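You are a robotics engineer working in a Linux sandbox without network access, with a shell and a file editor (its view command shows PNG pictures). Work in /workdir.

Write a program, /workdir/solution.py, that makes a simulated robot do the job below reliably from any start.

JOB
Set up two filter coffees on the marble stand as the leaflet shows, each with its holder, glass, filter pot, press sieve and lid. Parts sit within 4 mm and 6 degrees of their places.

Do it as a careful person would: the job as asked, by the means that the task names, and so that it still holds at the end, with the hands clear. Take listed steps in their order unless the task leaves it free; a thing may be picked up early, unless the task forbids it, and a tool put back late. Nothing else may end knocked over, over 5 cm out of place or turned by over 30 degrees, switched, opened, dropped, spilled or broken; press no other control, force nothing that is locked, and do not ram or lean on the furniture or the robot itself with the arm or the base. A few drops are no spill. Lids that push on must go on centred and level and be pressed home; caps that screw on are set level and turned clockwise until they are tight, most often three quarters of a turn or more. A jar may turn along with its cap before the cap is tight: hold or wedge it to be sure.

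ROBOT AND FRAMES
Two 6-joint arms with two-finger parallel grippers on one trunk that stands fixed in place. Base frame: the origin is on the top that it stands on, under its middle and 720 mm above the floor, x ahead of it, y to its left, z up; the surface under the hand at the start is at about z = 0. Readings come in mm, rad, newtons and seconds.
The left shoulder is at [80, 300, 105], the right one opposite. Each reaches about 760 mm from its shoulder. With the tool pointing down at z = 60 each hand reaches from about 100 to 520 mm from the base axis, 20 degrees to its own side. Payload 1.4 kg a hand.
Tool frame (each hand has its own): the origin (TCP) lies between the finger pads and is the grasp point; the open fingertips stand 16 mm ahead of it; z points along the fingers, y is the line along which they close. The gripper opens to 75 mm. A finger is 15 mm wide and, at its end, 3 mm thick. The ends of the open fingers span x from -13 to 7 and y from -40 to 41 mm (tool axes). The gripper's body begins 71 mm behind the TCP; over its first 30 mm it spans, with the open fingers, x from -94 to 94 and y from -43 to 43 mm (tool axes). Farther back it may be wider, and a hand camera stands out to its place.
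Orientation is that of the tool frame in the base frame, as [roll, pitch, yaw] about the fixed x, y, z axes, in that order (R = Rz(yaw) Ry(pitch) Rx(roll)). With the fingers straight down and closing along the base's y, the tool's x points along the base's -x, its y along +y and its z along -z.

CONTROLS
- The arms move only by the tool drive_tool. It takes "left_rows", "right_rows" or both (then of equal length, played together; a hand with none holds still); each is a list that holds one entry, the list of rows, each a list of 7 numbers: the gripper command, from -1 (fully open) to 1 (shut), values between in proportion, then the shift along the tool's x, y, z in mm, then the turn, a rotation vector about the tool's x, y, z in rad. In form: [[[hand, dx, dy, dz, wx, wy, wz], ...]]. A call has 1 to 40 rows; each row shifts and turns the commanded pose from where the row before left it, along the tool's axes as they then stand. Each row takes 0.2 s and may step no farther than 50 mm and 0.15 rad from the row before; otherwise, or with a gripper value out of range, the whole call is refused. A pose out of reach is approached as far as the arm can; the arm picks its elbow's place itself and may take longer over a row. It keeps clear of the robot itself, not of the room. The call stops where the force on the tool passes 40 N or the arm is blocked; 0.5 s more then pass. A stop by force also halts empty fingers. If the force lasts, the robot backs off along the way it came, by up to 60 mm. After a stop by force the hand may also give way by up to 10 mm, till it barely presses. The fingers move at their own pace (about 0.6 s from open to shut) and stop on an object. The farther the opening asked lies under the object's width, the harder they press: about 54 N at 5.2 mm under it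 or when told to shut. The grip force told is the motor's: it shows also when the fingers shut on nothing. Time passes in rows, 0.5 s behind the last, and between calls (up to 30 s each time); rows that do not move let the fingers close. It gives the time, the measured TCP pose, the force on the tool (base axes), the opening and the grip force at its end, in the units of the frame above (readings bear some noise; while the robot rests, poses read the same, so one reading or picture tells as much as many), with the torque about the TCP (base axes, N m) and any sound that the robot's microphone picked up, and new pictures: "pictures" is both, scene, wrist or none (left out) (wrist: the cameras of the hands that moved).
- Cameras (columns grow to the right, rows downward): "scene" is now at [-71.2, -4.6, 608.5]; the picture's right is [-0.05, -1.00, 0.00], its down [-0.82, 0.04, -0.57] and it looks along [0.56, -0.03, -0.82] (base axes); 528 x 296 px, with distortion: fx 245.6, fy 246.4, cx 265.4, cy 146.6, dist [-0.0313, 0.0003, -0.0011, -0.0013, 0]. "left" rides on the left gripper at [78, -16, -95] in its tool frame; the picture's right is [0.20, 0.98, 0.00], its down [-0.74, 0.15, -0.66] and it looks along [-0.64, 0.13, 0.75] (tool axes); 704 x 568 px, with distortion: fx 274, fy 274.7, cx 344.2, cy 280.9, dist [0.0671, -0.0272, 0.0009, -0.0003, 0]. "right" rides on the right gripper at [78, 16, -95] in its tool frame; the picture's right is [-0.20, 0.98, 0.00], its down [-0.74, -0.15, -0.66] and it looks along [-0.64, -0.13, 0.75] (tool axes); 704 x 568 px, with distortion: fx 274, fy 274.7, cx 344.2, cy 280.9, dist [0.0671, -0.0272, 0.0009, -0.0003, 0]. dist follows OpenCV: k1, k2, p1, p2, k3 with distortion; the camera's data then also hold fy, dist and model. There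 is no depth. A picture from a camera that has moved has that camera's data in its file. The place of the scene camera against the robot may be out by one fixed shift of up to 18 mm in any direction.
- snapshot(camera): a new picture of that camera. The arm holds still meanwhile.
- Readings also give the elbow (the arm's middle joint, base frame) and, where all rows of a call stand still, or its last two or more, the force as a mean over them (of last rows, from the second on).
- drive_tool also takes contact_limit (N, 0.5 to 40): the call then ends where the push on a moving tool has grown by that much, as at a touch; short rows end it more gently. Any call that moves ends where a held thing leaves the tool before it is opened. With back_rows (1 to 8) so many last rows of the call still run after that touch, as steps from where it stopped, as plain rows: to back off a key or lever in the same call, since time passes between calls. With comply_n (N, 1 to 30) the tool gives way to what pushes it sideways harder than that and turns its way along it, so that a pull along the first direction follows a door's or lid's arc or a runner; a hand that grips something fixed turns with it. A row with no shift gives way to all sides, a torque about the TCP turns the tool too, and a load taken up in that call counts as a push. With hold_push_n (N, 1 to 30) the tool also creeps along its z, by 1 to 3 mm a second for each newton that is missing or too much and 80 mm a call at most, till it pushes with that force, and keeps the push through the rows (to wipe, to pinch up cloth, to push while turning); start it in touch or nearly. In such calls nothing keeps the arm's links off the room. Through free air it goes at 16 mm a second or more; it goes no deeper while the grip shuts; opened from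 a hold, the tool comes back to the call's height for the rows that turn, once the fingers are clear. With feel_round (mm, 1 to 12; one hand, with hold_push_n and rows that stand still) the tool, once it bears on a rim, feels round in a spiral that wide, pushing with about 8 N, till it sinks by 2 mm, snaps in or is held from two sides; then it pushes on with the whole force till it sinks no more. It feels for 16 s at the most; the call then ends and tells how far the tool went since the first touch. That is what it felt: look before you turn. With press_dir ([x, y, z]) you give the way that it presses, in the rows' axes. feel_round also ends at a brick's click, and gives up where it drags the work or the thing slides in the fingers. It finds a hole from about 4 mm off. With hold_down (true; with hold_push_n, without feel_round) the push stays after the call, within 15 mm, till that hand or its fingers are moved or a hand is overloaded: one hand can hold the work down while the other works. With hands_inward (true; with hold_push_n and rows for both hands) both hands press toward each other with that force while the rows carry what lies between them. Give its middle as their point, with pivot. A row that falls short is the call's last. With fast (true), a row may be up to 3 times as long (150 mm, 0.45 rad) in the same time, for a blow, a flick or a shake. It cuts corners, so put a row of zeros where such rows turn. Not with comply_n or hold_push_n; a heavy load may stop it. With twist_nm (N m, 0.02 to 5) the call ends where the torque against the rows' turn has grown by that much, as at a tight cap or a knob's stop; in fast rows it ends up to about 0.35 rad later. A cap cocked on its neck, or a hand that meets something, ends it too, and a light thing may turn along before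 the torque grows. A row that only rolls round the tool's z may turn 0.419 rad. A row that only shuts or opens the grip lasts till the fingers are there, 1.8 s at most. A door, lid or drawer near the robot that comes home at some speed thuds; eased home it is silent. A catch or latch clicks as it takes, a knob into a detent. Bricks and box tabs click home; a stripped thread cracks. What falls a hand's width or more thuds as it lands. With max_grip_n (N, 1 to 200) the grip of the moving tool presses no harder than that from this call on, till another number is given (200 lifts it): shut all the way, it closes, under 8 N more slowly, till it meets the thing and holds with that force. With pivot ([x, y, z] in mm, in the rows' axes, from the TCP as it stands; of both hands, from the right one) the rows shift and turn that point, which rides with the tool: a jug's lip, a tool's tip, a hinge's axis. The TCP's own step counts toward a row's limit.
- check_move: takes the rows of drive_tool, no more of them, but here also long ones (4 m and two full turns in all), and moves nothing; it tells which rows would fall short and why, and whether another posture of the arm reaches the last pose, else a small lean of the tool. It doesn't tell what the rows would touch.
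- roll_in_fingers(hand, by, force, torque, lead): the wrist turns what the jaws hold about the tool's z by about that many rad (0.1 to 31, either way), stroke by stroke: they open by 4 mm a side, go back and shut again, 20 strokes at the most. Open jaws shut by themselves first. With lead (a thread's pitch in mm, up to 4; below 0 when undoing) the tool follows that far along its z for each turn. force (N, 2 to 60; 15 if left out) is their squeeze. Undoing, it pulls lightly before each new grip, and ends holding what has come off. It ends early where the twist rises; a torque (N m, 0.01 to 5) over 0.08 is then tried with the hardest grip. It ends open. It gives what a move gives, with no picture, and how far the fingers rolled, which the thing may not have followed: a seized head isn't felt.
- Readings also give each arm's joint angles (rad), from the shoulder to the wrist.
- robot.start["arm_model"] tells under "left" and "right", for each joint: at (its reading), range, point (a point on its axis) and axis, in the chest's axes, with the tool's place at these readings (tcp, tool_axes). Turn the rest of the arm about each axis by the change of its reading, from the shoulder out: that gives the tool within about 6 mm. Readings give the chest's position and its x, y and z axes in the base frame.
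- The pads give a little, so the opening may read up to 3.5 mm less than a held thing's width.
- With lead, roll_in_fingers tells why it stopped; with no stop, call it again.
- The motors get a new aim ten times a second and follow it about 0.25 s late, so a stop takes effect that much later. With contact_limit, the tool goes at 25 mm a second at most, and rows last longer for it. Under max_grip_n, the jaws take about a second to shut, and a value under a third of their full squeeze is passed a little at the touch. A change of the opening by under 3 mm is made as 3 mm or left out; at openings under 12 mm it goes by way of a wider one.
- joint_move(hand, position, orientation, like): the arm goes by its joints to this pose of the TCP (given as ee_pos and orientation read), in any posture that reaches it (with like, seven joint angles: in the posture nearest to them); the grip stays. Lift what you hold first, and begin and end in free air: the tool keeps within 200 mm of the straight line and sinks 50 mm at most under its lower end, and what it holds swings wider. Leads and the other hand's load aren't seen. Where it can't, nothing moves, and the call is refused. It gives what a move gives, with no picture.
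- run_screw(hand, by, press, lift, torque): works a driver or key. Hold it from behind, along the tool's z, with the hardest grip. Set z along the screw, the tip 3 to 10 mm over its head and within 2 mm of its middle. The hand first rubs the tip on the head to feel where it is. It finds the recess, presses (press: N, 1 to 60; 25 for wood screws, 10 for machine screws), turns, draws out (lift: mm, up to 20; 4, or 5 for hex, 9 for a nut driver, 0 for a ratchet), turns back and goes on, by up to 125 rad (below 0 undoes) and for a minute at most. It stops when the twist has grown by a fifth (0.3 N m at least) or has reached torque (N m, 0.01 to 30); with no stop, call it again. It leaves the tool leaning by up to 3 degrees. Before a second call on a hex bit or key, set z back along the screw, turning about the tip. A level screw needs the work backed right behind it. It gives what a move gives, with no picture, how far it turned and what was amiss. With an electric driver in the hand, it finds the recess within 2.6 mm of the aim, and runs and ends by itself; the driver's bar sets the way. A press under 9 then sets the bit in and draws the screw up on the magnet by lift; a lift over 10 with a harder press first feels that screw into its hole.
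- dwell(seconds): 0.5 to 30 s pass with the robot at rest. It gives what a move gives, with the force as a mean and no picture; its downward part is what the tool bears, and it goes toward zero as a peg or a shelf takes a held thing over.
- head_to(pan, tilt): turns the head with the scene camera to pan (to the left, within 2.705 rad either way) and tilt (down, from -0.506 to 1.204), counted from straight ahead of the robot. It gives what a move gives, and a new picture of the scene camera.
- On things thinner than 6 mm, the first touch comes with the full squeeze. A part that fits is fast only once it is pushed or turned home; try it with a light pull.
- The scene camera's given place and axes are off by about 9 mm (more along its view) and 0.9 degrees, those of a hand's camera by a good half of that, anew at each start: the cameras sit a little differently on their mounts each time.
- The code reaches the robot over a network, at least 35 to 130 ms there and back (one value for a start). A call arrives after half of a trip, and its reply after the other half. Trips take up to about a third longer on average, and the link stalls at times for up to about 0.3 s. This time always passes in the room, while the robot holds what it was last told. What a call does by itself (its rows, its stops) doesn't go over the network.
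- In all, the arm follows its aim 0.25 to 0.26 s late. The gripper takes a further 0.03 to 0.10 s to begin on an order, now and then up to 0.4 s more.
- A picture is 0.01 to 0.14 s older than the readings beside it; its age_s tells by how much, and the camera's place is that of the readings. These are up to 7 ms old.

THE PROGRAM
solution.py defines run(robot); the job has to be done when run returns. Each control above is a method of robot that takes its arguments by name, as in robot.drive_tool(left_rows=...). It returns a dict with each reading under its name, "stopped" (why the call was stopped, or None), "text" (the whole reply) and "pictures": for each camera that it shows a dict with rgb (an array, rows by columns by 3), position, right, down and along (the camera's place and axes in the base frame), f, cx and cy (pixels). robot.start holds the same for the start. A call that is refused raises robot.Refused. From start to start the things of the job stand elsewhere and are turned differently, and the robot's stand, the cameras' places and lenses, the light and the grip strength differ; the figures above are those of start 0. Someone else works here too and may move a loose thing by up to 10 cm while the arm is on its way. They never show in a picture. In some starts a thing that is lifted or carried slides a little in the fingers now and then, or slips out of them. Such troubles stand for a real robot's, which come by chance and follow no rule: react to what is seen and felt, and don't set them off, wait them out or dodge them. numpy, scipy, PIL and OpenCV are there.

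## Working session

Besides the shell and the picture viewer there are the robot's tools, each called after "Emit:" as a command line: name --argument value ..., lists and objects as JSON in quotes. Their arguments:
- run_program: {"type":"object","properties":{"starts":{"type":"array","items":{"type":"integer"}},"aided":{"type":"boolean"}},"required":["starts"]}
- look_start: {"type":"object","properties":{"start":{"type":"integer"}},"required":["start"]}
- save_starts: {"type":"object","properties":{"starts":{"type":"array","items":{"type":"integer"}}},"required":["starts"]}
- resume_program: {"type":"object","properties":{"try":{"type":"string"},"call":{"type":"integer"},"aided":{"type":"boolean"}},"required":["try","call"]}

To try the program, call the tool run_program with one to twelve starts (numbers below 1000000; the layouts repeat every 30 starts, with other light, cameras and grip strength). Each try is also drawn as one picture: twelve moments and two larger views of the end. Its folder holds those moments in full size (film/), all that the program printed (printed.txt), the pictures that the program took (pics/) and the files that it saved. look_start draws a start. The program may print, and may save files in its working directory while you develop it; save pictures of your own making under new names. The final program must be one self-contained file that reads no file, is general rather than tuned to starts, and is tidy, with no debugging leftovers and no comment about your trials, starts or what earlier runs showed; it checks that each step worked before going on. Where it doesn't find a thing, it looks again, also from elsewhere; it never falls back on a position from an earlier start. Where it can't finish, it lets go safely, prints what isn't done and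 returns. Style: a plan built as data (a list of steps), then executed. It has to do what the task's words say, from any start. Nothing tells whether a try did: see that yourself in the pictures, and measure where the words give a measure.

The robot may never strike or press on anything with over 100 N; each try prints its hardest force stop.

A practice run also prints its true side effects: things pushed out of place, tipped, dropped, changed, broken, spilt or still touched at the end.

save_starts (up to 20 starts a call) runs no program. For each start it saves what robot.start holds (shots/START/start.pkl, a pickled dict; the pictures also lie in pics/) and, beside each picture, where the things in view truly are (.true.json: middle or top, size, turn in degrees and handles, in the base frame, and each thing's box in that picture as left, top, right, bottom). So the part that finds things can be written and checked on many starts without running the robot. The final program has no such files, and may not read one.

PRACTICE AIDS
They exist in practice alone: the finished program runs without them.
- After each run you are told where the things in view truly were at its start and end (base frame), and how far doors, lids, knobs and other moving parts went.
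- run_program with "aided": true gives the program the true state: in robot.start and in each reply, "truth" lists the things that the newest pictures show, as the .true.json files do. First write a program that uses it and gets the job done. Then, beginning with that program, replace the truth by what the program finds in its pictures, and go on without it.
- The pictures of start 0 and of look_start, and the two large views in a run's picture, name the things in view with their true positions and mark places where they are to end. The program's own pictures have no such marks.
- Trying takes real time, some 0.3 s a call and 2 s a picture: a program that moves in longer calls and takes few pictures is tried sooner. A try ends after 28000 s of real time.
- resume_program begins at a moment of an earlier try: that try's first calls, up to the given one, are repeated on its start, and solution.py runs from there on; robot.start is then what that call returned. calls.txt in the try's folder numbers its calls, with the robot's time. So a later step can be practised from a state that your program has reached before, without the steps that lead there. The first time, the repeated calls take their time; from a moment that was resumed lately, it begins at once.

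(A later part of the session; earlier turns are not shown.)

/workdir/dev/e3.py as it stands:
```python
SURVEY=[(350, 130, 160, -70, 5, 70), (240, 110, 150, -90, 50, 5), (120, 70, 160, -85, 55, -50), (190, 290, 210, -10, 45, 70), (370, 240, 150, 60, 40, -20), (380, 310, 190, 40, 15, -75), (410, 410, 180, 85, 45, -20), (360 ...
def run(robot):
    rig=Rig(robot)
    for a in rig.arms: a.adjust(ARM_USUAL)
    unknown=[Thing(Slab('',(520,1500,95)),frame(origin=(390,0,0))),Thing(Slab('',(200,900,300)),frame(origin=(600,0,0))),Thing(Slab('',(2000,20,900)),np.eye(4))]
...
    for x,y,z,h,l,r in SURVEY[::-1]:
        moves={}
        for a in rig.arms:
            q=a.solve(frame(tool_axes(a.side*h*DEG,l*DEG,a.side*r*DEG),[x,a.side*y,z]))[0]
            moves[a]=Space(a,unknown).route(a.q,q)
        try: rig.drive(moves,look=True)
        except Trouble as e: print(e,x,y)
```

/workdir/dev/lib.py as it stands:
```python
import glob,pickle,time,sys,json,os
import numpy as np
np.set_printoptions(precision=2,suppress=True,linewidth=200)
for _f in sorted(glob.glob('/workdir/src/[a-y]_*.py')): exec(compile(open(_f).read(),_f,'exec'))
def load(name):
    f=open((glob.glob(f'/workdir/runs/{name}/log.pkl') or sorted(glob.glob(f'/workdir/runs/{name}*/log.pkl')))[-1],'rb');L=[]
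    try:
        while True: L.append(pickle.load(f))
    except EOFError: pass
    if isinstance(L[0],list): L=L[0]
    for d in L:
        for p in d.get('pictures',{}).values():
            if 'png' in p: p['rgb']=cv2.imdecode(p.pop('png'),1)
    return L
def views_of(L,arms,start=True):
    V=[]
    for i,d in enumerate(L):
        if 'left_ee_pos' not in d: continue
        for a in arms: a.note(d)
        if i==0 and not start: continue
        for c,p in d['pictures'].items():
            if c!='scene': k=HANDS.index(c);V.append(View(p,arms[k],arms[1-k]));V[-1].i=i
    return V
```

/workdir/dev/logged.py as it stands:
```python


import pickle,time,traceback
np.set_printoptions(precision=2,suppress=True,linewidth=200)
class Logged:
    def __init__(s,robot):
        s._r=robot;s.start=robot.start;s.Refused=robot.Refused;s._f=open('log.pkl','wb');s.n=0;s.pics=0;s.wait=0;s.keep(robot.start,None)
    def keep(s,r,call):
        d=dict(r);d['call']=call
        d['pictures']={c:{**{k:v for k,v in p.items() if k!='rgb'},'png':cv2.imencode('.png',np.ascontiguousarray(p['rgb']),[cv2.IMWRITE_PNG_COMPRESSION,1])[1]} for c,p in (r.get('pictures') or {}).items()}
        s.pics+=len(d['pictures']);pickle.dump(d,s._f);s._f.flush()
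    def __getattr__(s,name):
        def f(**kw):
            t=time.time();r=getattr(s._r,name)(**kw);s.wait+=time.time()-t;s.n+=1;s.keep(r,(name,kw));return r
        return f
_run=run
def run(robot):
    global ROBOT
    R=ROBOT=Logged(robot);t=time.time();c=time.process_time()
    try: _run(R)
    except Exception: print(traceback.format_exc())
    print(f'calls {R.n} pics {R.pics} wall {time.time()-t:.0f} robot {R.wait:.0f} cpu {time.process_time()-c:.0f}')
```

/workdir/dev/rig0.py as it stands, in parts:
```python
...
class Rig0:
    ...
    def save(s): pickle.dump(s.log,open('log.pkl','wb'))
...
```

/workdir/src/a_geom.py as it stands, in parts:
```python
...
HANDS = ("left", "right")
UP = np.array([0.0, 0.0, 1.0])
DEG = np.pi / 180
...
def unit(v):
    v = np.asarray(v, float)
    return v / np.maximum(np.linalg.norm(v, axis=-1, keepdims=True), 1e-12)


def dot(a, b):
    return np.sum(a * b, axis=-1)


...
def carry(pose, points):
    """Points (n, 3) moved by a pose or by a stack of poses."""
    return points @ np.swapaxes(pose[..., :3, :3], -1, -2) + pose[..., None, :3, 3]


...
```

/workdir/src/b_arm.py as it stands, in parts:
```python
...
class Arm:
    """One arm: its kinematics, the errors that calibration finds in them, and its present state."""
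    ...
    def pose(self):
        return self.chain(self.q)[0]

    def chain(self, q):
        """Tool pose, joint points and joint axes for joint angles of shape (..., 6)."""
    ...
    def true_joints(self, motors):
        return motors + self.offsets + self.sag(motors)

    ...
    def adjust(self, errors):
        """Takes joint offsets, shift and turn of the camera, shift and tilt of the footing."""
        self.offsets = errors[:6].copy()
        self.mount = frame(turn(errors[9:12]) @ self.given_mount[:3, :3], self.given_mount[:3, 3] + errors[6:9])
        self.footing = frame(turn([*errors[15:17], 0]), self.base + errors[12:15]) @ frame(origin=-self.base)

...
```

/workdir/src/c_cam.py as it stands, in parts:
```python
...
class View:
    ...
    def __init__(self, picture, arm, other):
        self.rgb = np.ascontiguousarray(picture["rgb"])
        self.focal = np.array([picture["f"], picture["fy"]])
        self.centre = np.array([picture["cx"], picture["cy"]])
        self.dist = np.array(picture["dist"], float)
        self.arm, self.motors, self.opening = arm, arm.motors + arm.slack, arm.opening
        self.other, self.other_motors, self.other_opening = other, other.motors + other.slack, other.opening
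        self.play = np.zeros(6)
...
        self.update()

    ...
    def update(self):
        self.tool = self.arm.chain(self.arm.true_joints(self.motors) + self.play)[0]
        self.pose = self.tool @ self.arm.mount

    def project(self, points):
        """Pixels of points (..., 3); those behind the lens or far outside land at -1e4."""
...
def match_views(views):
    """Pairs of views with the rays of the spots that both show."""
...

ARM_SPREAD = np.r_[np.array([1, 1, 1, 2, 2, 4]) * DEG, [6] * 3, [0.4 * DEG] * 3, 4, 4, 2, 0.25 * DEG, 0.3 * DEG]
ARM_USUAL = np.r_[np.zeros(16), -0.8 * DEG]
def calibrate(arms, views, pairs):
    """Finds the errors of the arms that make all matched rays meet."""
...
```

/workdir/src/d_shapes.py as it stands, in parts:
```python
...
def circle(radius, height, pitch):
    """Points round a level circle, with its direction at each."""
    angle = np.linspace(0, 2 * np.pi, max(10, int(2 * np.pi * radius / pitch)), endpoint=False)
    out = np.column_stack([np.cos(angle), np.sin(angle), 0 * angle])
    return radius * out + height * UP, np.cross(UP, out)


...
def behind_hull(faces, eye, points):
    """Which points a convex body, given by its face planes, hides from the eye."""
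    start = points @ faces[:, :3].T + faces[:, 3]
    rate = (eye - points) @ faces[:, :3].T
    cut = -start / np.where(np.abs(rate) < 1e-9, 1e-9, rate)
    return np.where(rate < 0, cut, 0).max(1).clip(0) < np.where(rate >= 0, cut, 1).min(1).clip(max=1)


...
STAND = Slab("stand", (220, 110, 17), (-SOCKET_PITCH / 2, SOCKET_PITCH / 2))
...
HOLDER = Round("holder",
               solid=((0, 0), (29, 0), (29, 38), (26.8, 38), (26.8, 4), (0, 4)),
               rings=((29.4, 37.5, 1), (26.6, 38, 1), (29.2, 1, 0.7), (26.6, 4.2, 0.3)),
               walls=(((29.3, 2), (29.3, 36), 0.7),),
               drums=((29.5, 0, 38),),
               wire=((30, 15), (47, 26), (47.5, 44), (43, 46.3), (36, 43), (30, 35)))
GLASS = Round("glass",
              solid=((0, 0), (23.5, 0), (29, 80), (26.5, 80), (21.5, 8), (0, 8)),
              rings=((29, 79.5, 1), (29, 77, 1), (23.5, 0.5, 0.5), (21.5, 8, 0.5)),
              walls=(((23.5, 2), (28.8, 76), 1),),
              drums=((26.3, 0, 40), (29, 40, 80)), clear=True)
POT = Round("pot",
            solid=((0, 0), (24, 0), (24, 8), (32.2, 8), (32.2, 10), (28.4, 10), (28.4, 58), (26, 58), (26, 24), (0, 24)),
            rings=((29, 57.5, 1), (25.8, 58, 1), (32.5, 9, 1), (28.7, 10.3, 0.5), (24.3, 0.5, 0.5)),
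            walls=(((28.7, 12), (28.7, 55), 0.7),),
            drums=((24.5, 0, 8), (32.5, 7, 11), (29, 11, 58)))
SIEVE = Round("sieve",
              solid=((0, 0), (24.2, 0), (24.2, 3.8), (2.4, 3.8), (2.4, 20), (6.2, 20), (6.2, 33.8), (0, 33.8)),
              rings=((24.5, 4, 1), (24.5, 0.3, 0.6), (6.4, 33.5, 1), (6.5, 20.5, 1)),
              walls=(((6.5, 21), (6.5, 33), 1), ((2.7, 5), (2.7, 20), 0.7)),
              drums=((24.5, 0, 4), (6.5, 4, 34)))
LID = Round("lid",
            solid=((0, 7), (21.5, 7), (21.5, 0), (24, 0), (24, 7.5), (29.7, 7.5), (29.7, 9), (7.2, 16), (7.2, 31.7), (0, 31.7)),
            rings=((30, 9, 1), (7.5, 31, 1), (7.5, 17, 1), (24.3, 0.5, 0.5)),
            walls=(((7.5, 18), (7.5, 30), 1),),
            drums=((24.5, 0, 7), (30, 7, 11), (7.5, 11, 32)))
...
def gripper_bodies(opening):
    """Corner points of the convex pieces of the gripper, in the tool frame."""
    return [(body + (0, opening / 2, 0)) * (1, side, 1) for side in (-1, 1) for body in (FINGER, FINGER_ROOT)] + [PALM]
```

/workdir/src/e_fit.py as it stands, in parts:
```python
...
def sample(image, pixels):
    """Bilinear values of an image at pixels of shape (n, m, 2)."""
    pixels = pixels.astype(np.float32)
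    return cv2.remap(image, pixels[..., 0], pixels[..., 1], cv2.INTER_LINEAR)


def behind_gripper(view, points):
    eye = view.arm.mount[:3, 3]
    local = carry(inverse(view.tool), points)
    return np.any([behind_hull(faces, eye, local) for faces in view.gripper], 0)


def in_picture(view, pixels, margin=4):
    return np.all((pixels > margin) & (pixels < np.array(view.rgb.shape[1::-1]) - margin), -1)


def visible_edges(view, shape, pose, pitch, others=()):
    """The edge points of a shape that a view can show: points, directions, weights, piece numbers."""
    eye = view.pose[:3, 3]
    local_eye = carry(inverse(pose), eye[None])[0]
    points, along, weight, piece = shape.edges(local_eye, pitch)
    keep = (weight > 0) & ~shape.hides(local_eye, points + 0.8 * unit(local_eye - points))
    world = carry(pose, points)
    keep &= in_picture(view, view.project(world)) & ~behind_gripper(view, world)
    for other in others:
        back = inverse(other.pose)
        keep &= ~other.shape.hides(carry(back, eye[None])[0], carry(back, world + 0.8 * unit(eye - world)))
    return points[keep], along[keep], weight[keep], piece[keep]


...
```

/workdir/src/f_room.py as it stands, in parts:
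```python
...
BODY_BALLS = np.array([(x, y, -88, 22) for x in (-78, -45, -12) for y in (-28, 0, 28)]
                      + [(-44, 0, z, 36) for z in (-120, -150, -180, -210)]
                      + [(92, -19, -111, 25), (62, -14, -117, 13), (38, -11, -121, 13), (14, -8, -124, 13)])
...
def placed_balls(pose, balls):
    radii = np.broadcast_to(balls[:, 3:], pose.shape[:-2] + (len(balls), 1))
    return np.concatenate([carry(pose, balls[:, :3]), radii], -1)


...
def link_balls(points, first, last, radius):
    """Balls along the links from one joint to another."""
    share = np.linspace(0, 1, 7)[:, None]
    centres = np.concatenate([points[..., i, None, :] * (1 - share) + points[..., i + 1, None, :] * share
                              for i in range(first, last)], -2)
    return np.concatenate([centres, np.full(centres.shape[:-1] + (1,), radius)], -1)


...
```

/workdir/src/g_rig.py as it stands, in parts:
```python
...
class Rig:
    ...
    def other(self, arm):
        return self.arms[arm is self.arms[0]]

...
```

Emit:
run_program --starts '[0,1]' --aided true

```text
start 0: the program ran to its end; ended at 47 s after 13 calls; force stops 0; side effects: none; picture: runs/008_start0/film.png
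truly, at the start (base frame, mm): marble stand middle [279.0, -122.0, 9.0], turned 178.0 degrees; glass holder middle [224.0, 271.0, 31.0], turned -166.0 degrees; coffee glass middle [465.0, 162.0, 50.0], turned 37.0 degrees; filter pot middle [456.0, 29.0, 39.0], turned -168.0 degrees; press sieve middle [362.0, 135.0, 27.0], turned -90.0 degrees; filter lid middle [204.0, 27.0, 22.0], turned 31.0 degrees; glass holder middle [301.0, -488.0, 34.0], turned -20.0 degrees; coffee glass middle [433.0, -515.0, 50.0], turned -151.0 degrees; filter pot middle [448.0, -304.0, 35.0], turned 130.0 degrees; press sieve middle [409.0, -412.0, 27.0], turned -94.0 degrees; filter lid middle [246.0, -380.0, 26.0], turned -130.0 degrees; left filter coffee parts board middle [357.0, 135.0, 5.0], turned -90.0 degrees; right filter coffee parts board middle [355.0, -443.0, 5.0], turned -88.0 degrees
truly, at the end (base frame, mm): marble stand middle [279.0, -122.0, 9.0], turned 178.0 degrees; glass holder middle [224.0, 271.0, 31.0], turned -166.0 degrees; coffee glass middle [465.0, 162.0, 50.0], turned 37.0 degrees; filter pot middle [456.0, 29.0, 39.0], turned -168.0 degrees; press sieve middle [362.0, 135.0, 27.0], turned -90.0 degrees; filter lid middle [204.0, 27.0, 22.0], turned 31.0 degrees; coffee glass middle [433.0, -515.0, 50.0], turned -151.0 degrees; filter pot middle [448.0, -304.0, 35.0], turned 130.0 degrees; press sieve middle [409.0, -412.0, 27.0], turned -94.0 degrees; filter lid middle [246.0, -380.0, 26.0], turned -130.0 degrees; left filter coffee parts board middle [357.0, 135.0, 5.0], turned -90.0 degrees; filter coffee leaflet middle [620.0, -134.0, 133.0], turned -92.0 degrees; right filter coffee parts board middle [355.0, -443.0, 5.0], turned -88.0 degrees
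calls 13 pics 27 wall 41 robot 40 cpu 2

start 1: the program ran to its end; ended at 0 s after 0 calls; force stops 0; side effects: none; picture: runs/008_start1/film.png
truly, at the start (base frame, mm): marble stand middle [363.0, 88.0, 9.0], turned -24.0 degrees; coffee glass middle [417.0, 409.0, 50.0], turned -51.0 degrees; filter pot middle [308.0, 463.0, 34.0], turned 10.0 degrees; press sieve middle [344.0, 232.0, 27.0], turned 6.0 degrees; filter lid middle [183.0, 264.0, 16.0], turned 100.0 degrees; glass holder middle [281.0, -271.0, 34.0], turned 122.0 degrees; coffee glass middle [485.0, -375.0, 27.0], turned -6.0 degrees; filter pot middle [378.0, -111.0, 39.0], turned -6.0 degrees; press sieve middle [356.0, -200.0, 27.0], turned -81.0 degrees; filter lid middle [207.0, -179.0, 26.0], turned -29.0 degrees; left filter coffee parts board middle [354.0, 324.0, 5.0], turned -88.0 degrees; right filter coffee parts board middle [351.0, -201.0, 5.0], turned -81.0 degrees; filter coffee leaflet middle [624.0, 19.0, 133.0], turned -89.0 degrees
truly, at the end (base frame, mm): marble stand middle [363.0, 88.0, 9.0], turned -24.0 degrees; coffee glass middle [417.0, 409.0, 50.0], turned -51.0 degrees; filter pot middle [308.0, 463.0, 34.0], turned 10.0 degrees; press sieve middle [344.0, 232.0, 27.0], turned 6.0 degrees; filter lid middle [183.0, 264.0, 16.0], turned 100.0 degrees; glass holder middle [281.0, -271.0, 34.0], turned 122.0 degrees; coffee glass middle [485.0, -375.0, 27.0], turned -6.0 degrees; filter pot middle [378.0, -111.0, 39.0], turned -6.0 degrees; press sieve middle [356.0, -200.0, 27.0], turned -81.0 degrees; filter lid middle [207.0, -179.0, 26.0], turned -29.0 degrees; left filter coffee parts board middle [354.0, 324.0, 5.0], turned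 -88.0 degrees; right filter coffee parts board middle [351.0, -201.0, 5.0], turned -81.0 degrees; filter coffee leaflet middle [624.0, 19.0, 133.0], turned -89.0 degrees
Traceback (most recent call last):
  File "solution.py", line 896, in run
    try: _run(R)
         ~~~~^^^
  File "solution.py", line 869, in run
    rig.drive({a:[Space(a,[]).leg(a.q,a.solve(shifted(a.pose,[0,0,35]))[0],True)] for a in rig.arms})
    ~~~~~~~~~^^^^^^^^^^^^^^^^^^^^^^^^^^^^^^^^^^^^^^^^^^^^^^^^^^^^^^^^^^^^^^^^^^^^^^^^^^^^^^^^^^^^^^^^
  File "solution.py", line 845, in drive
    rows = {arm: self.rows(arm, legs, pace) for arm, legs in moves.items()}
                 ~~~~~~~~~^^^^^^^^^^^^^^^^^
  File "solution.py", line 833, in rows
    along = np.r_[0, np.cumsum(joint_travel(leg[1:], leg[:-1]) + 1e-6)]
                                            ~~~^^^^
TypeError: 'NoneType' object is not subscriptable

calls 0 pics 3 wall 0 robot 0 cpu 0
```

```bash
cd /workdir && sed -i 's/rig.drive({a:\[Space(a,\[\]).leg.*/rig.drive({a:[np.array([a.q,a.q-[0,0.15,0,0,0,0]])] for a in rig.arms})/' dev/e3.py && cat src/[a-g]_*.py dev/e3.py dev/logged.py > solution.py; rm -r runs/008_start1
```

```text
(no output)
```

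Emit:
run_program --starts '[1,4,5,6,9,13,15,19]' --aided true

```text
start 1: the program ran to its end; ended at 46 s after 13 calls; force stops 0; side effects: none; picture: runs/009_start1/film.png
truly, at the start (base frame, mm): marble stand middle [363.0, 88.0, 9.0], turned -24.0 degrees; coffee glass middle [417.0, 409.0, 50.0], turned -51.0 degrees; filter pot middle [308.0, 463.0, 34.0], turned 10.0 degrees; press sieve middle [344.0, 232.0, 27.0], turned 6.0 degrees; filter lid middle [183.0, 264.0, 16.0], turned 100.0 degrees; glass holder middle [281.0, -271.0, 34.0], turned 122.0 degrees; coffee glass middle [485.0, -375.0, 27.0], turned -6.0 degrees; filter pot middle [378.0, -111.0, 39.0], turned -6.0 degrees; press sieve middle [356.0, -200.0, 27.0], turned -81.0 degrees; filter lid middle [207.0, -179.0, 26.0], turned -29.0 degrees; left filter coffee parts board middle [354.0, 324.0, 5.0], turned -88.0 degrees; right filter coffee parts board middle [351.0, -201.0, 5.0], turned -81.0 degrees; filter coffee leaflet middle [624.0, 19.0, 133.0], turned -89.0 degrees
truly, at the end (base frame, mm): marble stand middle [363.0, 88.0, 9.0], turned -24.0 degrees; glass holder middle [189.0, 381.0, 24.0], turned 16.0 degrees; coffee glass middle [417.0, 409.0, 50.0], turned -51.0 degrees; filter pot middle [308.0, 463.0, 34.0], turned 10.0 degrees; press sieve middle [344.0, 232.0, 27.0], turned 6.0 degrees; filter lid middle [183.0, 264.0, 16.0], turned 100.0 degrees; glass holder middle [281.0, -271.0, 34.0], turned 122.0 degrees; coffee glass middle [485.0, -375.0, 27.0], turned -6.0 degrees; filter pot middle [378.0, -111.0, 39.0], turned -6.0 degrees; press sieve middle [356.0, -200.0, 27.0], turned -81.0 degrees; filter lid middle [207.0, -179.0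, 26.0], turned -29.0 degrees; right filter coffee parts board middle [351.0, -201.0, 5.0], turned -81.0 degrees; left filter coffee parts board middle [354.0, 324.0, 5.0], turned -88.0 degrees; filter coffee leaflet middle [624.0, 19.0, 133.0], turned -89.0 degrees
calls 13 pics 27 wall 105 robot 104 cpu 2

start 4: the program ran to its end; ended at 47 s after 13 calls; force stops 0; side effects: none; picture: runs/009_start4/film.png
truly, at the start (base frame, mm): marble stand middle [356.0, -28.0, 9.0], turned -151.0 degrees; glass holder middle [288.0, 361.0, 34.0], turned 74.0 degrees; coffee glass middle [386.0, 230.0, 50.0], turned 77.0 degrees; filter pot middle [404.0, 132.0, 39.0], turned -14.0 degrees; press sieve middle [439.0, 369.0, 23.0], turned 95.0 degrees; filter lid middle [258.0, 212.0, 26.0], turned 93.0 degrees; glass holder middle [174.0, -229.0, 28.0], turned 125.0 degrees; coffee glass middle [530.0, -464.0, 27.0], turned 7.0 degrees; filter pot middle [478.0, -294.0, 39.0], turned -174.0 degrees; press sieve middle [405.0, -219.0, 27.0], turned -30.0 degrees; filter lid middle [287.0, -337.0, 26.0], turned 134.0 degrees; right filter coffee parts board middle [349.0, -283.0, 5.0], turned -85.0 degrees; left filter coffee parts board middle [357.0, 235.0, 5.0], turned -90.0 degrees; filter coffee leaflet middle [622.0, -30.0, 133.0], turned -90.0 degrees
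truly, at the end (base frame, mm): marble stand middle [356.0, -28.0, 9.0], turned -151.0 degrees; glass holder middle [288.0, 361.0, 34.0], turned 74.0 degrees; coffee glass middle [386.0, 230.0, 50.0], turned 77.0 degrees; filter pot middle [404.0, 132.0, 39.0], turned -14.0 degrees; press sieve middle [439.0, 369.0, 23.0], turned 95.0 degrees; filter lid middle [258.0, 212.0, 26.0], turned 93.0 degrees; glass holder middle [174.0, -229.0, 28.0], turned 125.0 degrees; coffee glass middle [530.0, -464.0, 27.0], turned 7.0 degrees; filter pot middle [478.0, -294.0, 39.0], turned -174.0 degrees; press sieve middle [405.0, -219.0, 27.0], turned -30.0 degrees; filter lid middle [287.0, -337.0, 26.0], turned 134.0 degrees; left filter coffee parts board middle [357.0, 235.0, 5.0], turned -90.0 degrees; right filter coffee parts board middle [349.0, -283.0, 5.0], turned -85.0 degrees; filter coffee leaflet middle [622.0, -30.0, 133.0], turned -90.0 degrees
calls 13 pics 27 wall 100 robot 99 cpu 2

start 5: the program ran to its end; ended at 46 s after 13 calls; force stops 0; side effects: none; picture: runs/009_start5/film.png
truly, at the start (base frame, mm): marble stand middle [356.0, 89.0, 9.0], turned 157.0 degrees; glass holder middle [163.0, 414.0, 27.0], turned 162.0 degrees; coffee glass middle [548.0, 374.0, 27.0], turned -96.0 degrees; filter pot middle [434.0, 282.0, 39.0], turned -168.0 degrees; press sieve middle [333.0, 250.0, 27.0], turned 30.0 degrees; filter lid middle [251.0, 301.0, 26.0], turned 6.0 degrees; glass holder middle [289.0, -331.0, 31.0], turned 142.0 degrees; coffee glass middle [422.0, -391.0, 27.0], turned -165.0 degrees; filter pot middle [516.0, -241.0, 34.0], turned -82.0 degrees; press sieve middle [405.0, -217.0, 27.0], turned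 -19.0 degrees; filter lid middle [204.0, -175.0, 23.0], turned 99.0 degrees; right filter coffee parts board middle [357.0, -195.0, 5.0], turned -90.0 degrees; left filter coffee parts board middle [337.0, 333.0, 5.0], turned -92.0 degrees; filter coffee leaflet middle [618.0, 92.0, 133.0], turned -91.0 degrees
truly, at the end (base frame, mm): marble stand middle [356.0, 89.0, 9.0], turned 157.0 degrees; coffee glass middle [548.0, 374.0, 27.0], turned -96.0 degrees; filter pot middle [434.0, 282.0, 39.0], turned -168.0 degrees; press sieve middle [333.0, 250.0, 27.0], turned 30.0 degrees; filter lid middle [251.0, 301.0, 26.0], turned 6.0 degrees; glass holder middle [289.0, -331.0, 31.0], turned 142.0 degrees; coffee glass middle [422.0, -391.0, 27.0], turned -165.0 degrees; filter pot middle [516.0, -241.0, 34.0], turned -82.0 degrees; press sieve middle [405.0, -217.0, 27.0], turned -19.0 degrees; filter lid middle [204.0, -175.0, 23.0], turned 99.0 degrees; right filter coffee parts board middle [357.0, -195.0, 5.0], turned -90.0 degrees; left filter coffee parts board middle [337.0, 333.0, 5.0], turned -92.0 degrees; filter coffee leaflet middle [618.0, 92.0, 133.0], turned -91.0 degrees
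calls 13 pics 27 wall 103 robot 102 cpu 2

start 6: the program ran to its end; ended at 46 s after 13 calls; force stops 0; side effects: none; picture: runs/009_start6/film.png
truly, at the start (base frame, mm): marble stand middle [354.0, -98.0, 9.0], turned -29.0 degrees; glass holder middle [214.0, 185.0, 34.0], turned -138.0 degrees; coffee glass middle [408.0, 266.0, 50.0], turned 34.0 degrees; filter pot middle [476.0, 153.0, 39.0], turned 1.0 degrees; press sieve middle [353.0, 54.0, 27.0], turned -165.0 degrees; filter lid middle [265.0, 72.0, 26.0], turned -127.0 degrees; glass holder middle [284.0, -465.0, 35.0], turned 88.0 degrees; coffee glass middle [328.0, -314.0, 50.0], turned -71.0 degrees; filter pot middle [427.0, -335.0, 39.0], turned 138.0 degrees; press sieve middle [368.0, -433.0, 27.0], turned 155.0 degrees; filter lid middle [195.0, -242.0, 21.0], turned -90.0 degrees; right filter coffee parts board middle [357.0, -345.0, 5.0], turned -90.0 degrees; left filter coffee parts board middle [358.0, 169.0, 5.0], turned -85.0 degrees; filter coffee leaflet middle [622.0, -80.0, 133.0], turned -90.0 degrees
truly, at the end (base frame, mm): marble stand middle [354.0, -98.0, 9.0], turned -29.0 degrees; glass holder middle [214.0, 185.0, 34.0], turned -138.0 degrees; coffee glass middle [408.0, 266.0, 50.0], turned 34.0 degrees; filter pot middle [476.0, 153.0, 39.0], turned 1.0 degrees; press sieve middle [353.0, 54.0, 27.0], turned -165.0 degrees; filter lid middle [265.0, 72.0, 26.0], turned -127.0 degrees; glass holder middle [284.0, -465.0, 35.0], turned 88.0 degrees; coffee glass middle [328.0, -314.0, 50.0], turned -71.0 degrees; filter pot middle [427.0, -335.0, 39.0], turned 138.0 degrees; press sieve middle [368.0, -433.0, 27.0], turned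 155.0 degrees; filter lid middle [195.0, -242.0, 21.0], turned -90.0 degrees; left filter coffee parts board middle [358.0, 169.0, 5.0], turned -85.0 degrees; right filter coffee parts board middle [357.0, -345.0, 5.0], turned -90.0 degrees; filter coffee leaflet middle [622.0, -80.0, 133.0], turned -90.0 degrees
calls 13 pics 27 wall 102 robot 101 cpu 2

start 9: the program ran to its end; ended at 47 s after 13 calls; force stops 0; side effects: none; picture: runs/009_start9/film.png
truly, at the start (base frame, mm): marble stand middle [342.0, -130.0, 9.0], turned 30.0 degrees; glass holder middle [216.0, 158.0, 35.0], turned -27.0 degrees; coffee glass middle [461.0, 333.0, 27.0], turned 152.0 degrees; filter pot middle [449.0, 56.0, 39.0], turned -126.0 degrees; press sieve middle [362.0, 135.0, 27.0], turned -90.0 degrees; filter lid middle [199.0, 36.0, 22.0], turned 112.0 degrees; glass holder middle [172.0, -383.0, 24.0], turned 60.0 degrees; coffee glass middle [373.0, -527.0, 50.0], turned 98.0 degrees; filter pot middle [448.0, -418.0, 39.0], turned -64.0 degrees; press sieve middle [473.0, -513.0, 27.0], turned -127.0 degrees; filter lid middle [269.0, -342.0, 26.0], turned -93.0 degrees; left filter coffee parts board middle [357.0, 135.0, 5.0], turned -90.0 degrees; right filter coffee parts board middle [341.0, -411.0, 5.0], turned -93.0 degrees
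truly, at the end (base frame, mm): marble stand middle [342.0, -130.0, 9.0], turned 30.0 degrees; glass holder middle [216.0, 158.0, 35.0], turned -27.0 degrees; coffee glass middle [461.0, 333.0, 27.0], turned 152.0 degrees; filter pot middle [449.0, 56.0, 39.0], turned -126.0 degrees; press sieve middle [362.0, 135.0, 27.0], turned -90.0 degrees; filter lid middle [199.0, 36.0, 22.0], turned 112.0 degrees; glass holder middle [172.0, -383.0, 24.0], turned 60.0 degrees; coffee glass middle [373.0, -527.0, 50.0], turned 98.0 degrees; filter pot middle [448.0, -418.0, 39.0], turned -64.0 degrees; press sieve middle [473.0, -513.0, 27.0], turned -127.0 degrees; filter lid middle [269.0, -342.0, 26.0], turned -93.0 degrees; left filter coffee parts board middle [357.0, 135.0, 5.0], turned -90.0 degrees; filter coffee leaflet middle [621.0, -106.0, 133.0], turned -92.0 degrees; right filter coffee parts board middle [341.0, -411.0, 5.0], turned -93.0 degrees
calls 13 pics 27 wall 106 robot 104 cpu 2

start 13: the program ran to its end; ended at 46 s after 13 calls; force stops 0; side effects: none; picture: runs/009_start13/film.png
truly, at the start (base frame, mm): marble stand middle [314.0, 38.0, 9.0], turned 14.0 degrees; coffee glass middle [392.0, 205.0, 50.0], turned -176.0 degrees; filter pot middle [280.0, 350.0, 39.0], turned 140.0 degrees; press sieve middle [301.0, 195.0, 27.0], turned -98.0 degrees; filter lid middle [201.0, 221.0, 26.0], turned 122.0 degrees; glass holder middle [238.0, -335.0, 34.0], turned -86.0 degrees; coffee glass middle [447.0, -321.0, 50.0], turned -166.0 degrees; filter pot middle [410.0, -167.0, 39.0], turned -86.0 degrees; press sieve middle [348.0, -258.0, 27.0], turned -89.0 degrees; filter lid middle [139.0, -222.0, 17.0],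 turned 166.0 degrees; left filter coffee parts board middle [304.0, 300.0, 5.0], turned -93.0 degrees; right filter coffee parts board middle [308.0, -270.0, 5.0], turned -86.0 degrees; filter coffee leaflet middle [573.0, 30.0, 133.0], turned -91.0 degrees
truly, at the end (base frame, mm): marble stand middle [314.0, 38.0, 9.0], turned 14.0 degrees; glass holder middle [171.0, 374.0, 34.0], turned 111.0 degrees; coffee glass middle [392.0, 205.0, 50.0], turned -176.0 degrees; filter pot middle [280.0, 350.0, 39.0], turned 140.0 degrees; press sieve middle [301.0, 195.0, 27.0], turned -98.0 degrees; filter lid middle [201.0, 221.0, 26.0], turned 122.0 degrees; glass holder middle [238.0, -335.0, 34.0], turned -86.0 degrees; coffee glass middle [447.0, -321.0, 50.0], turned -166.0 degrees; filter pot middle [410.0, -167.0, 39.0], turned -86.0 degrees; press sieve middle [348.0, -258.0, 27.0], turned -89.0 degrees; filter lid middle [139.0, -222.0, 17.0], turned 166.0 degrees; right filter coffee parts board middle [308.0, -270.0, 5.0], turned -86.0 degrees; left filter coffee parts board middle [304.0, 300.0, 5.0], turned -93.0 degrees; filter coffee leaflet middle [573.0, 30.0, 133.0], turned -91.0 degrees
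calls 13 pics 27 wall 104 robot 103 cpu 2

start 15: the program ran to its end; ended at 47 s after 13 calls; force stops 0; side effects: none; picture: runs/009_start15/film.png
truly, at the start (base frame, mm): marble stand middle [251.0, 112.0, 9.0], turned -176.0 degrees; glass holder middle [227.0, 389.0, 34.0], turned 63.0 degrees; coffee glass middle [482.0, 360.0, 50.0], turned 117.0 degrees; filter pot middle [394.0, 325.0, 39.0], turned 1.0 degrees; press sieve middle [501.0, 443.0, 24.0], turned 3.0 degrees; filter lid middle [281.0, 281.0, 26.0], turned -135.0 degrees; glass holder middle [290.0, -331.0, 34.0], turned -20.0 degrees; coffee glass middle [479.0, -308.0, 50.0], turned -105.0 degrees; filter pot middle [429.0, -116.0, 39.0], turned 32.0 degrees; press sieve middle [390.0, -225.0, 27.0], turned -108.0 degrees; filter lid middle [213.0, -119.0, 26.0], turned -144.0 degrees; right filter coffee parts board middle [342.0, -207.0, 5.0], turned -84.0 degrees; left filter coffee parts board middle [355.0, 314.0, 5.0], turned -91.0 degrees; filter coffee leaflet middle [622.0, 88.0, 133.0], turned -88.0 degrees
truly, at the end (base frame, mm): marble stand middle [251.0, 112.0, 9.0], turned -176.0 degrees; glass holder middle [227.0, 389.0, 34.0], turned 63.0 degrees; coffee glass middle [482.0, 360.0, 50.0], turned 117.0 degrees; filter pot middle [394.0, 325.0, 39.0], turned 1.0 degrees; press sieve middle [501.0, 443.0, 24.0], turned 3.0 degrees; filter lid middle [281.0, 281.0, 26.0], turned -135.0 degrees; glass holder middle [290.0, -331.0, 34.0], turned -20.0 degrees; coffee glass middle [479.0, -308.0, 50.0], turned -105.0 degrees; filter pot middle [429.0, -116.0, 39.0], turned 32.0 degrees; press sieve middle [390.0, -225.0, 27.0], turned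 -108.0 degrees; filter lid middle [213.0, -119.0, 26.0], turned -144.0 degrees; right filter coffee parts board middle [342.0, -207.0, 5.0], turned -84.0 degrees; left filter coffee parts board middle [355.0, 314.0, 5.0], turned -91.0 degrees; filter coffee leaflet middle [622.0, 88.0, 133.0], turned -88.0 degrees
calls 13 pics 27 wall 94 robot 93 cpu 2

start 19: the program ran to its end; ended at 45 s after 13 calls; force stops 0; side effects: none; picture: runs/009_start19/film.png
truly, at the start (base frame, mm): marble stand middle [348.0, -135.0, 9.0], turned 5.0 degrees; glass holder middle [135.0, 59.0, 27.0], turned 141.0 degrees; coffee glass middle [454.0, 222.0, 50.0], turned -164.0 degrees; filter pot middle [327.0, 71.0, 39.0], turned -25.0 degrees; press sieve middle [335.0, 249.0, 25.0], turned 155.0 degrees; filter lid middle [235.0, 64.0, 26.0], turned -95.0 degrees; glass holder middle [289.0, -501.0, 31.0], turned 14.0 degrees; coffee glass middle [397.0, -460.0, 50.0], turned -108.0 degrees; filter pot middle [463.0, -308.0, 39.0], turned 176.0 degrees; press sieve middle [347.0, -309.0, 27.0], turned 120.0 degrees; filter lid middle [241.0, -344.0, 26.0], turned 93.0 degrees; right filter coffee parts board middle [357.0, -367.0, 5.0], turned -89.0 degrees; left filter coffee parts board middle [316.0, 122.0, 5.0], turned -95.0 degrees; filter coffee leaflet middle [624.0, -149.0, 133.0], turned -91.0 degrees
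truly, at the end (base frame, mm): marble stand middle [348.0, -135.0, 9.0], turned 5.0 degrees; glass holder middle [135.0, 59.0, 27.0], turned 141.0 degrees; coffee glass middle [454.0, 222.0, 50.0], turned -164.0 degrees; filter pot middle [327.0, 71.0, 39.0], turned -25.0 degrees; press sieve middle [335.0, 249.0, 25.0], turned 155.0 degrees; filter lid middle [235.0, 64.0, 26.0], turned -95.0 degrees; coffee glass middle [397.0, -460.0, 50.0], turned -108.0 degrees; filter pot middle [463.0, -308.0, 39.0], turned 176.0 degrees; press sieve middle [347.0, -309.0, 27.0], turned 120.0 degrees; filter lid middle [241.0, -344.0, 26.0], turned 93.0 degrees; left filter coffee parts board middle [316.0, 122.0, 5.0], turned -95.0 degrees; filter coffee leaflet middle [624.0, -149.0, 133.0], turned -91.0 degrees; right filter coffee parts board middle [357.0, -367.0, 5.0], turned -89.0 degrees
calls 13 pics 27 wall 101 robot 100 cpu 2
```

```bash
cd /workdir && cat > dev/vw.py <<'EOF'
exec(open('/workdir/dev/lib.py').read())
from PIL import Image
def virtual(v,target,size=600,span=260,up=UP):
    c=v.pose[:3,3];z=unit(target-c);x=unit(np.cross(z,up));y=np.cross(z,x)
    g=(np.arange(size)-size/2)*span/size
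    P=target+g[None,:,None]*x+g[:,None,None]*y
    uv=v.project(P).astype(np.float32)
    im=cv2.remap(v.rgb,uv[...,0],uv[...,1],cv2.INTER_CUBIC)
    def pr(X):
        d=X-c;s=np.linalg.norm(target-c)/(d@z);return np.stack([d@x*s,d@y*s],-1)*size/span+size/2
    return im,pr
def sheet(ims,cols,name='v/a.png'):
    ims=list(ims)+[np.zeros_like(ims[0])]*(-len(ims)%cols)
    Image.fromarray(np.vstack([np.hstack(ims[i:i+cols]) for i in range(0,len(ims),cols)])).save('/workdir/'+name)
NAMES={'glass holder':HOLDER,'coffee glass':GLASS,'filter pot':POT,'press sieve':SIEVE,'filter lid':LID,'marble stand':STAND}
def truths(L):
    out={}
    for d in L:
        for o in d.get('truth') or []: out.setdefault((o['name'],tuple(np.round(np.array(o['centre'])/6))),o)
    return list(out.values())
def overlay(v,th,others=(),size=400,span=110,extra=(),up=UP,mid=None):
    im,pr=virtual(v,th.middle if mid is None else mid,size,span,up)
    for t in (th,*extra):
        P=visible_edges(v,t.shape,t.pose,3,[o for o in others if o is not t])[0]
        for u in pr(carry(t.pose,P)): cv2.circle(im,tuple(np.round(u*4).astype(int)),3,(255,0,60) if t is th else (0,255,0),-1,cv2.LINE_AA,2)
    return im
def surveyed(name,n=24):
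    L=load(name);arms=[Arm(h,L[0]) for h in HANDS];V=views_of(L,arms,False)[:n]
    f=f'/workdir/runs/{name}/cal.pkl'
    if not os.path.exists(f): pickle.dump(calibrate(arms,V,match_views(V)),open(f,'wb'))
    st=pickle.load(open(f,'rb'))
    for k,a in enumerate(arms): a.adjust(ARM_USUAL+st[17*k:17*k+17])
    for v,p in zip(V,st[34:].reshape(-1,6)): v.play=p;v.update()
    return L,arms,V
SETS=['008_start0']+[f'009_start{i}' for i in (1,4,5,6,9,13,15,19)]
EOF
cat > dev/t11.py <<'EOF'
exec(open('/workdir/dev/vw.py').read())
SC=np.r_[[DEG]*6,1,1,1,[DEG]*3,1,1,1,DEG,DEG]
for n in SETS:
    t=time.time();L,arms,V=surveyed(n);st=pickle.load(open(f'runs/{n}/cal.pkl','rb'))
    print(n,round(time.time()-t),'play',(st[34:].reshape(-1,6).std(0)/DEG));print('  ',(ARM_USUAL+st[:17])/SC);print('  ',(ARM_USUAL+st[17:34])/SC)
sheet([cv2.resize(v.rgb,None,fx=.38,fy=.38,interpolation=cv2.INTER_AREA) for v in V],6)
EOF
python dev/t11.py
```

```text
008_start0 6 play [0.04 0.03 0.03 0.03 0.03 0.03]
   [ 0.05  0.03  0.01  2.34  0.08 -1.85 -4.89 -3.72 -4.55  0.26 -0.12  0.06  0.92 -1.13 -0.16 -0.12 -0.67]
   [ 0.65  0.13 -0.29  0.04 -0.    0.85  2.6   3.98  1.09 -0.31 -0.44 -0.03 -0.92  1.13  0.16  0.15 -0.93]
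009_start1 6 play [0.04 0.03 0.03 0.03 0.04 0.03]
   [ 1.39  0.79 -0.38  0.16  0.26 -1.6  -2.03 -1.77  2.65  0.1   0.03  0.04 -2.81 -2.34  0.48  0.02 -0.81]
   [-0.44  0.87  0.19  3.48  1.92 -3.33 -1.32 -0.81 -1.85  0.21 -0.2  -0.03  2.81  2.34 -0.48 -0.1  -0.8 ]
009_start4 6 play [0.03 0.03 0.04 0.03 0.03 0.02]
   [-0.81  0.52  0.31  0.75 -1.23  2.2   7.8  -1.65 -5.74  0.44 -0.13 -0.02  3.96  1.04 -0.92 -0.05 -0.86]
   [ 1.75  0.21 -0.55 -1.81  2.52 -0.04  2.99 -5.91 -3.95  0.18 -0.27  0.06 -3.96 -1.04  0.92  0.21 -0.75]
009_start5 5 play [0.04 0.03 0.03 0.03 0.03 0.02]
   [ 0.7   0.71 -0.3   0.93  2.71  0.35  1.45 -0.69 -3.32 -0.22  0.24  0.   -0.05 -0.59 -0.45  0.01 -0.77]
   [ 0.65  0.21  0.4   0.02  0.83 -0.24  0.51  3.19 -3.42  0.3  -0.43 -0.03  0.05  0.59  0.45  0.06 -0.83]
009_start6 5 play [0.03 0.03 0.04 0.03 0.03 0.03]
   [-1.46  1.06  0.37  2.52 -1.81  2.7  -1.84 -3.86  1.56  0.16 -0.12  0.01  5.01  1.29 -0.37  0.02 -1.33]
   [ 1.81  0.18 -0.25 -3.96 -0.07  1.76  5.44  6.84 -3.13  0.42 -0.02 -0.04 -5.01 -1.29  0.37  0.04 -0.27]
009_start9 5 play [0.03 0.03 0.03 0.03 0.04 0.03]
   [ 1.05  0.29  0.18 -0.7   0.49  4.37  6.46  1.99 -7.04 -0.84 -0.55 -0.07 -2.69  2.71 -0.52 -0.04 -0.43]
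   [-0.74  0.66  0.65  3.17 -0.48  5.41  0.59 -3.95 -4.49  0.15 -0.15  0.09  2.69 -2.71  0.52  0.12 -1.17]
009_start13 5 play [0.03 0.03 0.03 0.02 0.03 0.03]
   [ 0.45  0.13 -0.21  0.67  0.37  2.1  -3.16  1.22  2.74 -0.66 -0.73 -0.03 -0.91  1.15  0.05 -0.14 -0.36]
   [-0.15  0.55  0.07  1.4   0.05  2.41 -7.91  0.95  1.18 -0.01 -0.6   0.01  0.91 -1.15 -0.05  0.13 -1.24]
009_start15 5 play [0.03 0.04 0.05 0.04 0.04 0.02]
   [ 1.29  0.75  0.93 -2.17  1.43 -2.76  3.08  0.77 -5.29 -0.09  0.04  0.02 -2.19  0.68  0.44 -0.16 -1.05]
   [-0.12  0.84  1.07  2.94  0.47  5.51 -4.62 -3.82 -3.94  0.33 -0.22  0.09  2.19 -0.68 -0.44  0.08 -0.55]
009_start19 5 play [0.03 0.02 0.03 0.03 0.03 0.02]
   [-0.47  1.08  0.35  2.   -0.22  0.49 -3.33  2.54 -4.46 -0.2   0.04 -0.02  4.33  0.42  0.1  -0.29 -0.6 ]
   [ 2.36 -0.18 -0.31 -3.79  2.47 -0.82  2.5  -1.13  7.2   0.12 -0.15  0.01 -4.33 -0.42 -0.1   0.27 -1.  ]
```

View /workdir/v/a.png

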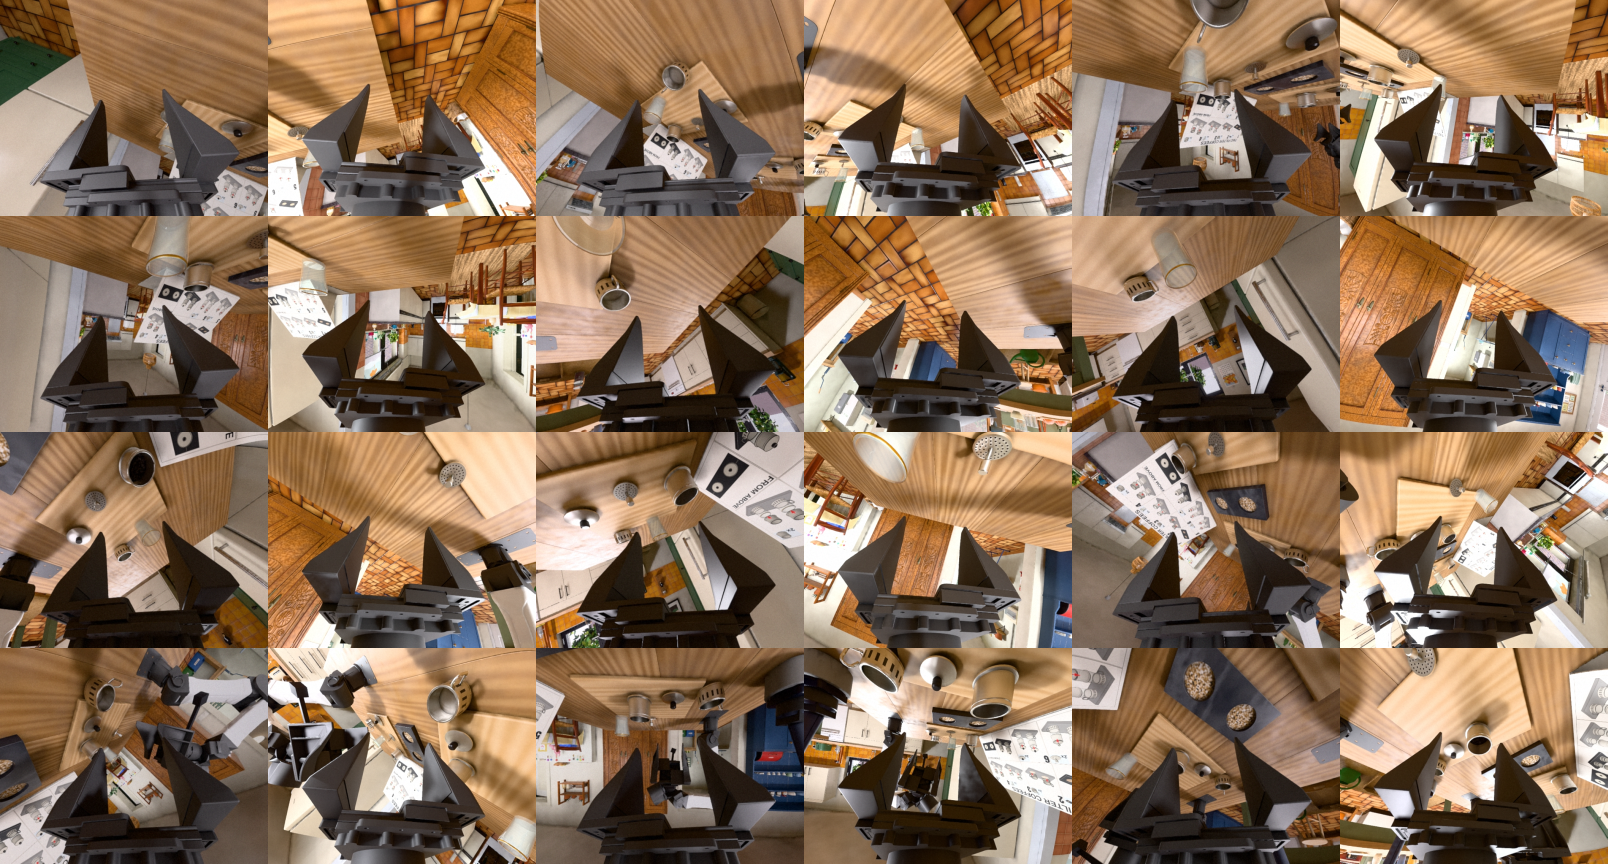

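```bash
cd /workdir && python - <<'EOF'
s=open('src/c_cam.py').read()
s=s.replace('''        self.gripper = [ConvexHull(body).equations - (0, 0, 0, 1.2) for body in gripper_bodies(arm.opening)]
''','')
s=s.replace('''        self.tool = self.arm.chain(self.arm.true_joints(self.motors) + self.play)[0]
        self.pose = self.tool @ self.arm.mount
''','''        self.tool, self.joints, _ = self.arm.chain(self.arm.true_joints(self.motors) + self.play)
        self.pose = self.tool @ self.arm.mount
        self.__dict__.pop("robot", None)

    @cached_property
    def robot(self):
        """Face planes of both grippers' pieces, and balls for the rest of the robot."""
        tool, joints, _ = self.other.chain(self.other.true_joints(self.other_motors))
        bodies = ([carry(self.tool, body) for body in gripper_bodies(self.opening)]
                  + [carry(tool, body) for body in gripper_bodies(self.other_opening)[:-1]])
        balls = [link_balls(self.joints, 0, 3, 42), link_balls(joints, 0, 4, 42),
                 placed_balls(tool, BODY_BALLS * (1, self.other.side, 1, 1))]
        return [ConvexHull(body).equations - (0, 0, 0, 1.2) for body in bodies], np.vstack(balls)

    def shows(self, points, margin=4):
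        """Which points (n, 3) lie in the picture and not behind the robot."""
        pixels = self.project(points)
        seen = np.all((pixels > margin) & (pixels < np.array(self.rgb.shape[1::-1]) - margin), -1)
        eye, points = self.pose[:3, 3], points[seen]
        hulls, balls = self.robot
        ways, to_balls = unit(points - eye), balls[:, :3] - eye
        depth = np.minimum(ways @ to_balls.T, np.linalg.norm(points - eye, axis=1, keepdims=True)).clip(0)
        hidden = (dot(to_balls, to_balls) - 2 * depth * (ways @ to_balls.T) + depth ** 2 < balls[:, 3] ** 2).any(1)
        seen[seen] = ~hidden & ~np.any([behind_hull(faces, eye, points) for faces in hulls], 0)
        return seen
''')
s=s.replace("4, 4, 2, 0.25 * DEG, 0.3 * DEG]","5, 5, 3, 0.3 * DEG, 0.5 * DEG]")
open('src/c_cam.py','w').write(s)
s=open('src/e_fit.py').read()
i=s.index('def behind_gripper');j=s.index('def visible_edges')
s=s[:i]+s[j:]
s=s.replace("keep &= in_picture(view, view.project(world)) & ~behind_gripper(view, world)","keep &= view.shows(world)")
open('src/e_fit.py','w').write(s)
EOF
rm runs/*/cal.pkl
cat > dev/t12.py <<'EOF'
exec(open('/workdir/dev/vw.py').read())
ims=[]
for n in SETS[int(sys.argv[1]):int(sys.argv[2])]:
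    L,arms,V=surveyed(n);t=time.time()
    X,Y=np.meshgrid(np.arange(640,80,-4.),np.arange(680,-680,-4.),indexing='ij')
    P=np.stack([X,Y,0*X+14],-1);acc=np.zeros(X.shape+(3,));W=np.zeros(X.shape);G=W.copy()
    for v in V:
        d=np.linalg.norm(P-v.pose[:3,3],axis=-1);m=d<520;m[m]=v.shows(P[m])
        if m.sum()<500: continue
        uv=v.project(P);w=m*np.minimum(1,(300/d)**3)*np.sqrt((v.pose[2,3]-14)/d)
        T=sample(cv2.GaussianBlur(v.tones,(0,0),1.5),uv);acc+=w[...,None]*sample(v.rgb,uv);W+=w
        warm=T[...,1];ref=np.percentile(warm[m],60)
        G+=w*np.clip((ref-warm-0.1)/0.3,0,1)
    rgb=(acc/(W[...,None]+1e-6)).astype(np.uint8);g=np.dstack([(G/(W+0.05)*255).astype(np.uint8)]*3);print(time.time()-t)
    for o in truths(L):
        cv2.circle(g,(int((680-o['centre'][1])/4),int((640-o['centre'][0])/4)),1,(255,0,0),-1)
    ims+=[cv2.resize(np.hstack([rgb,g]),None,fx=2,fy=2)]
sheet(ims,1)
EOF
python dev/t12.py 0 5
```

```text
0.9652369022369385
0.8486692905426025
0.8666784763336182
0.8802309036254883
1.0216450691223145
```

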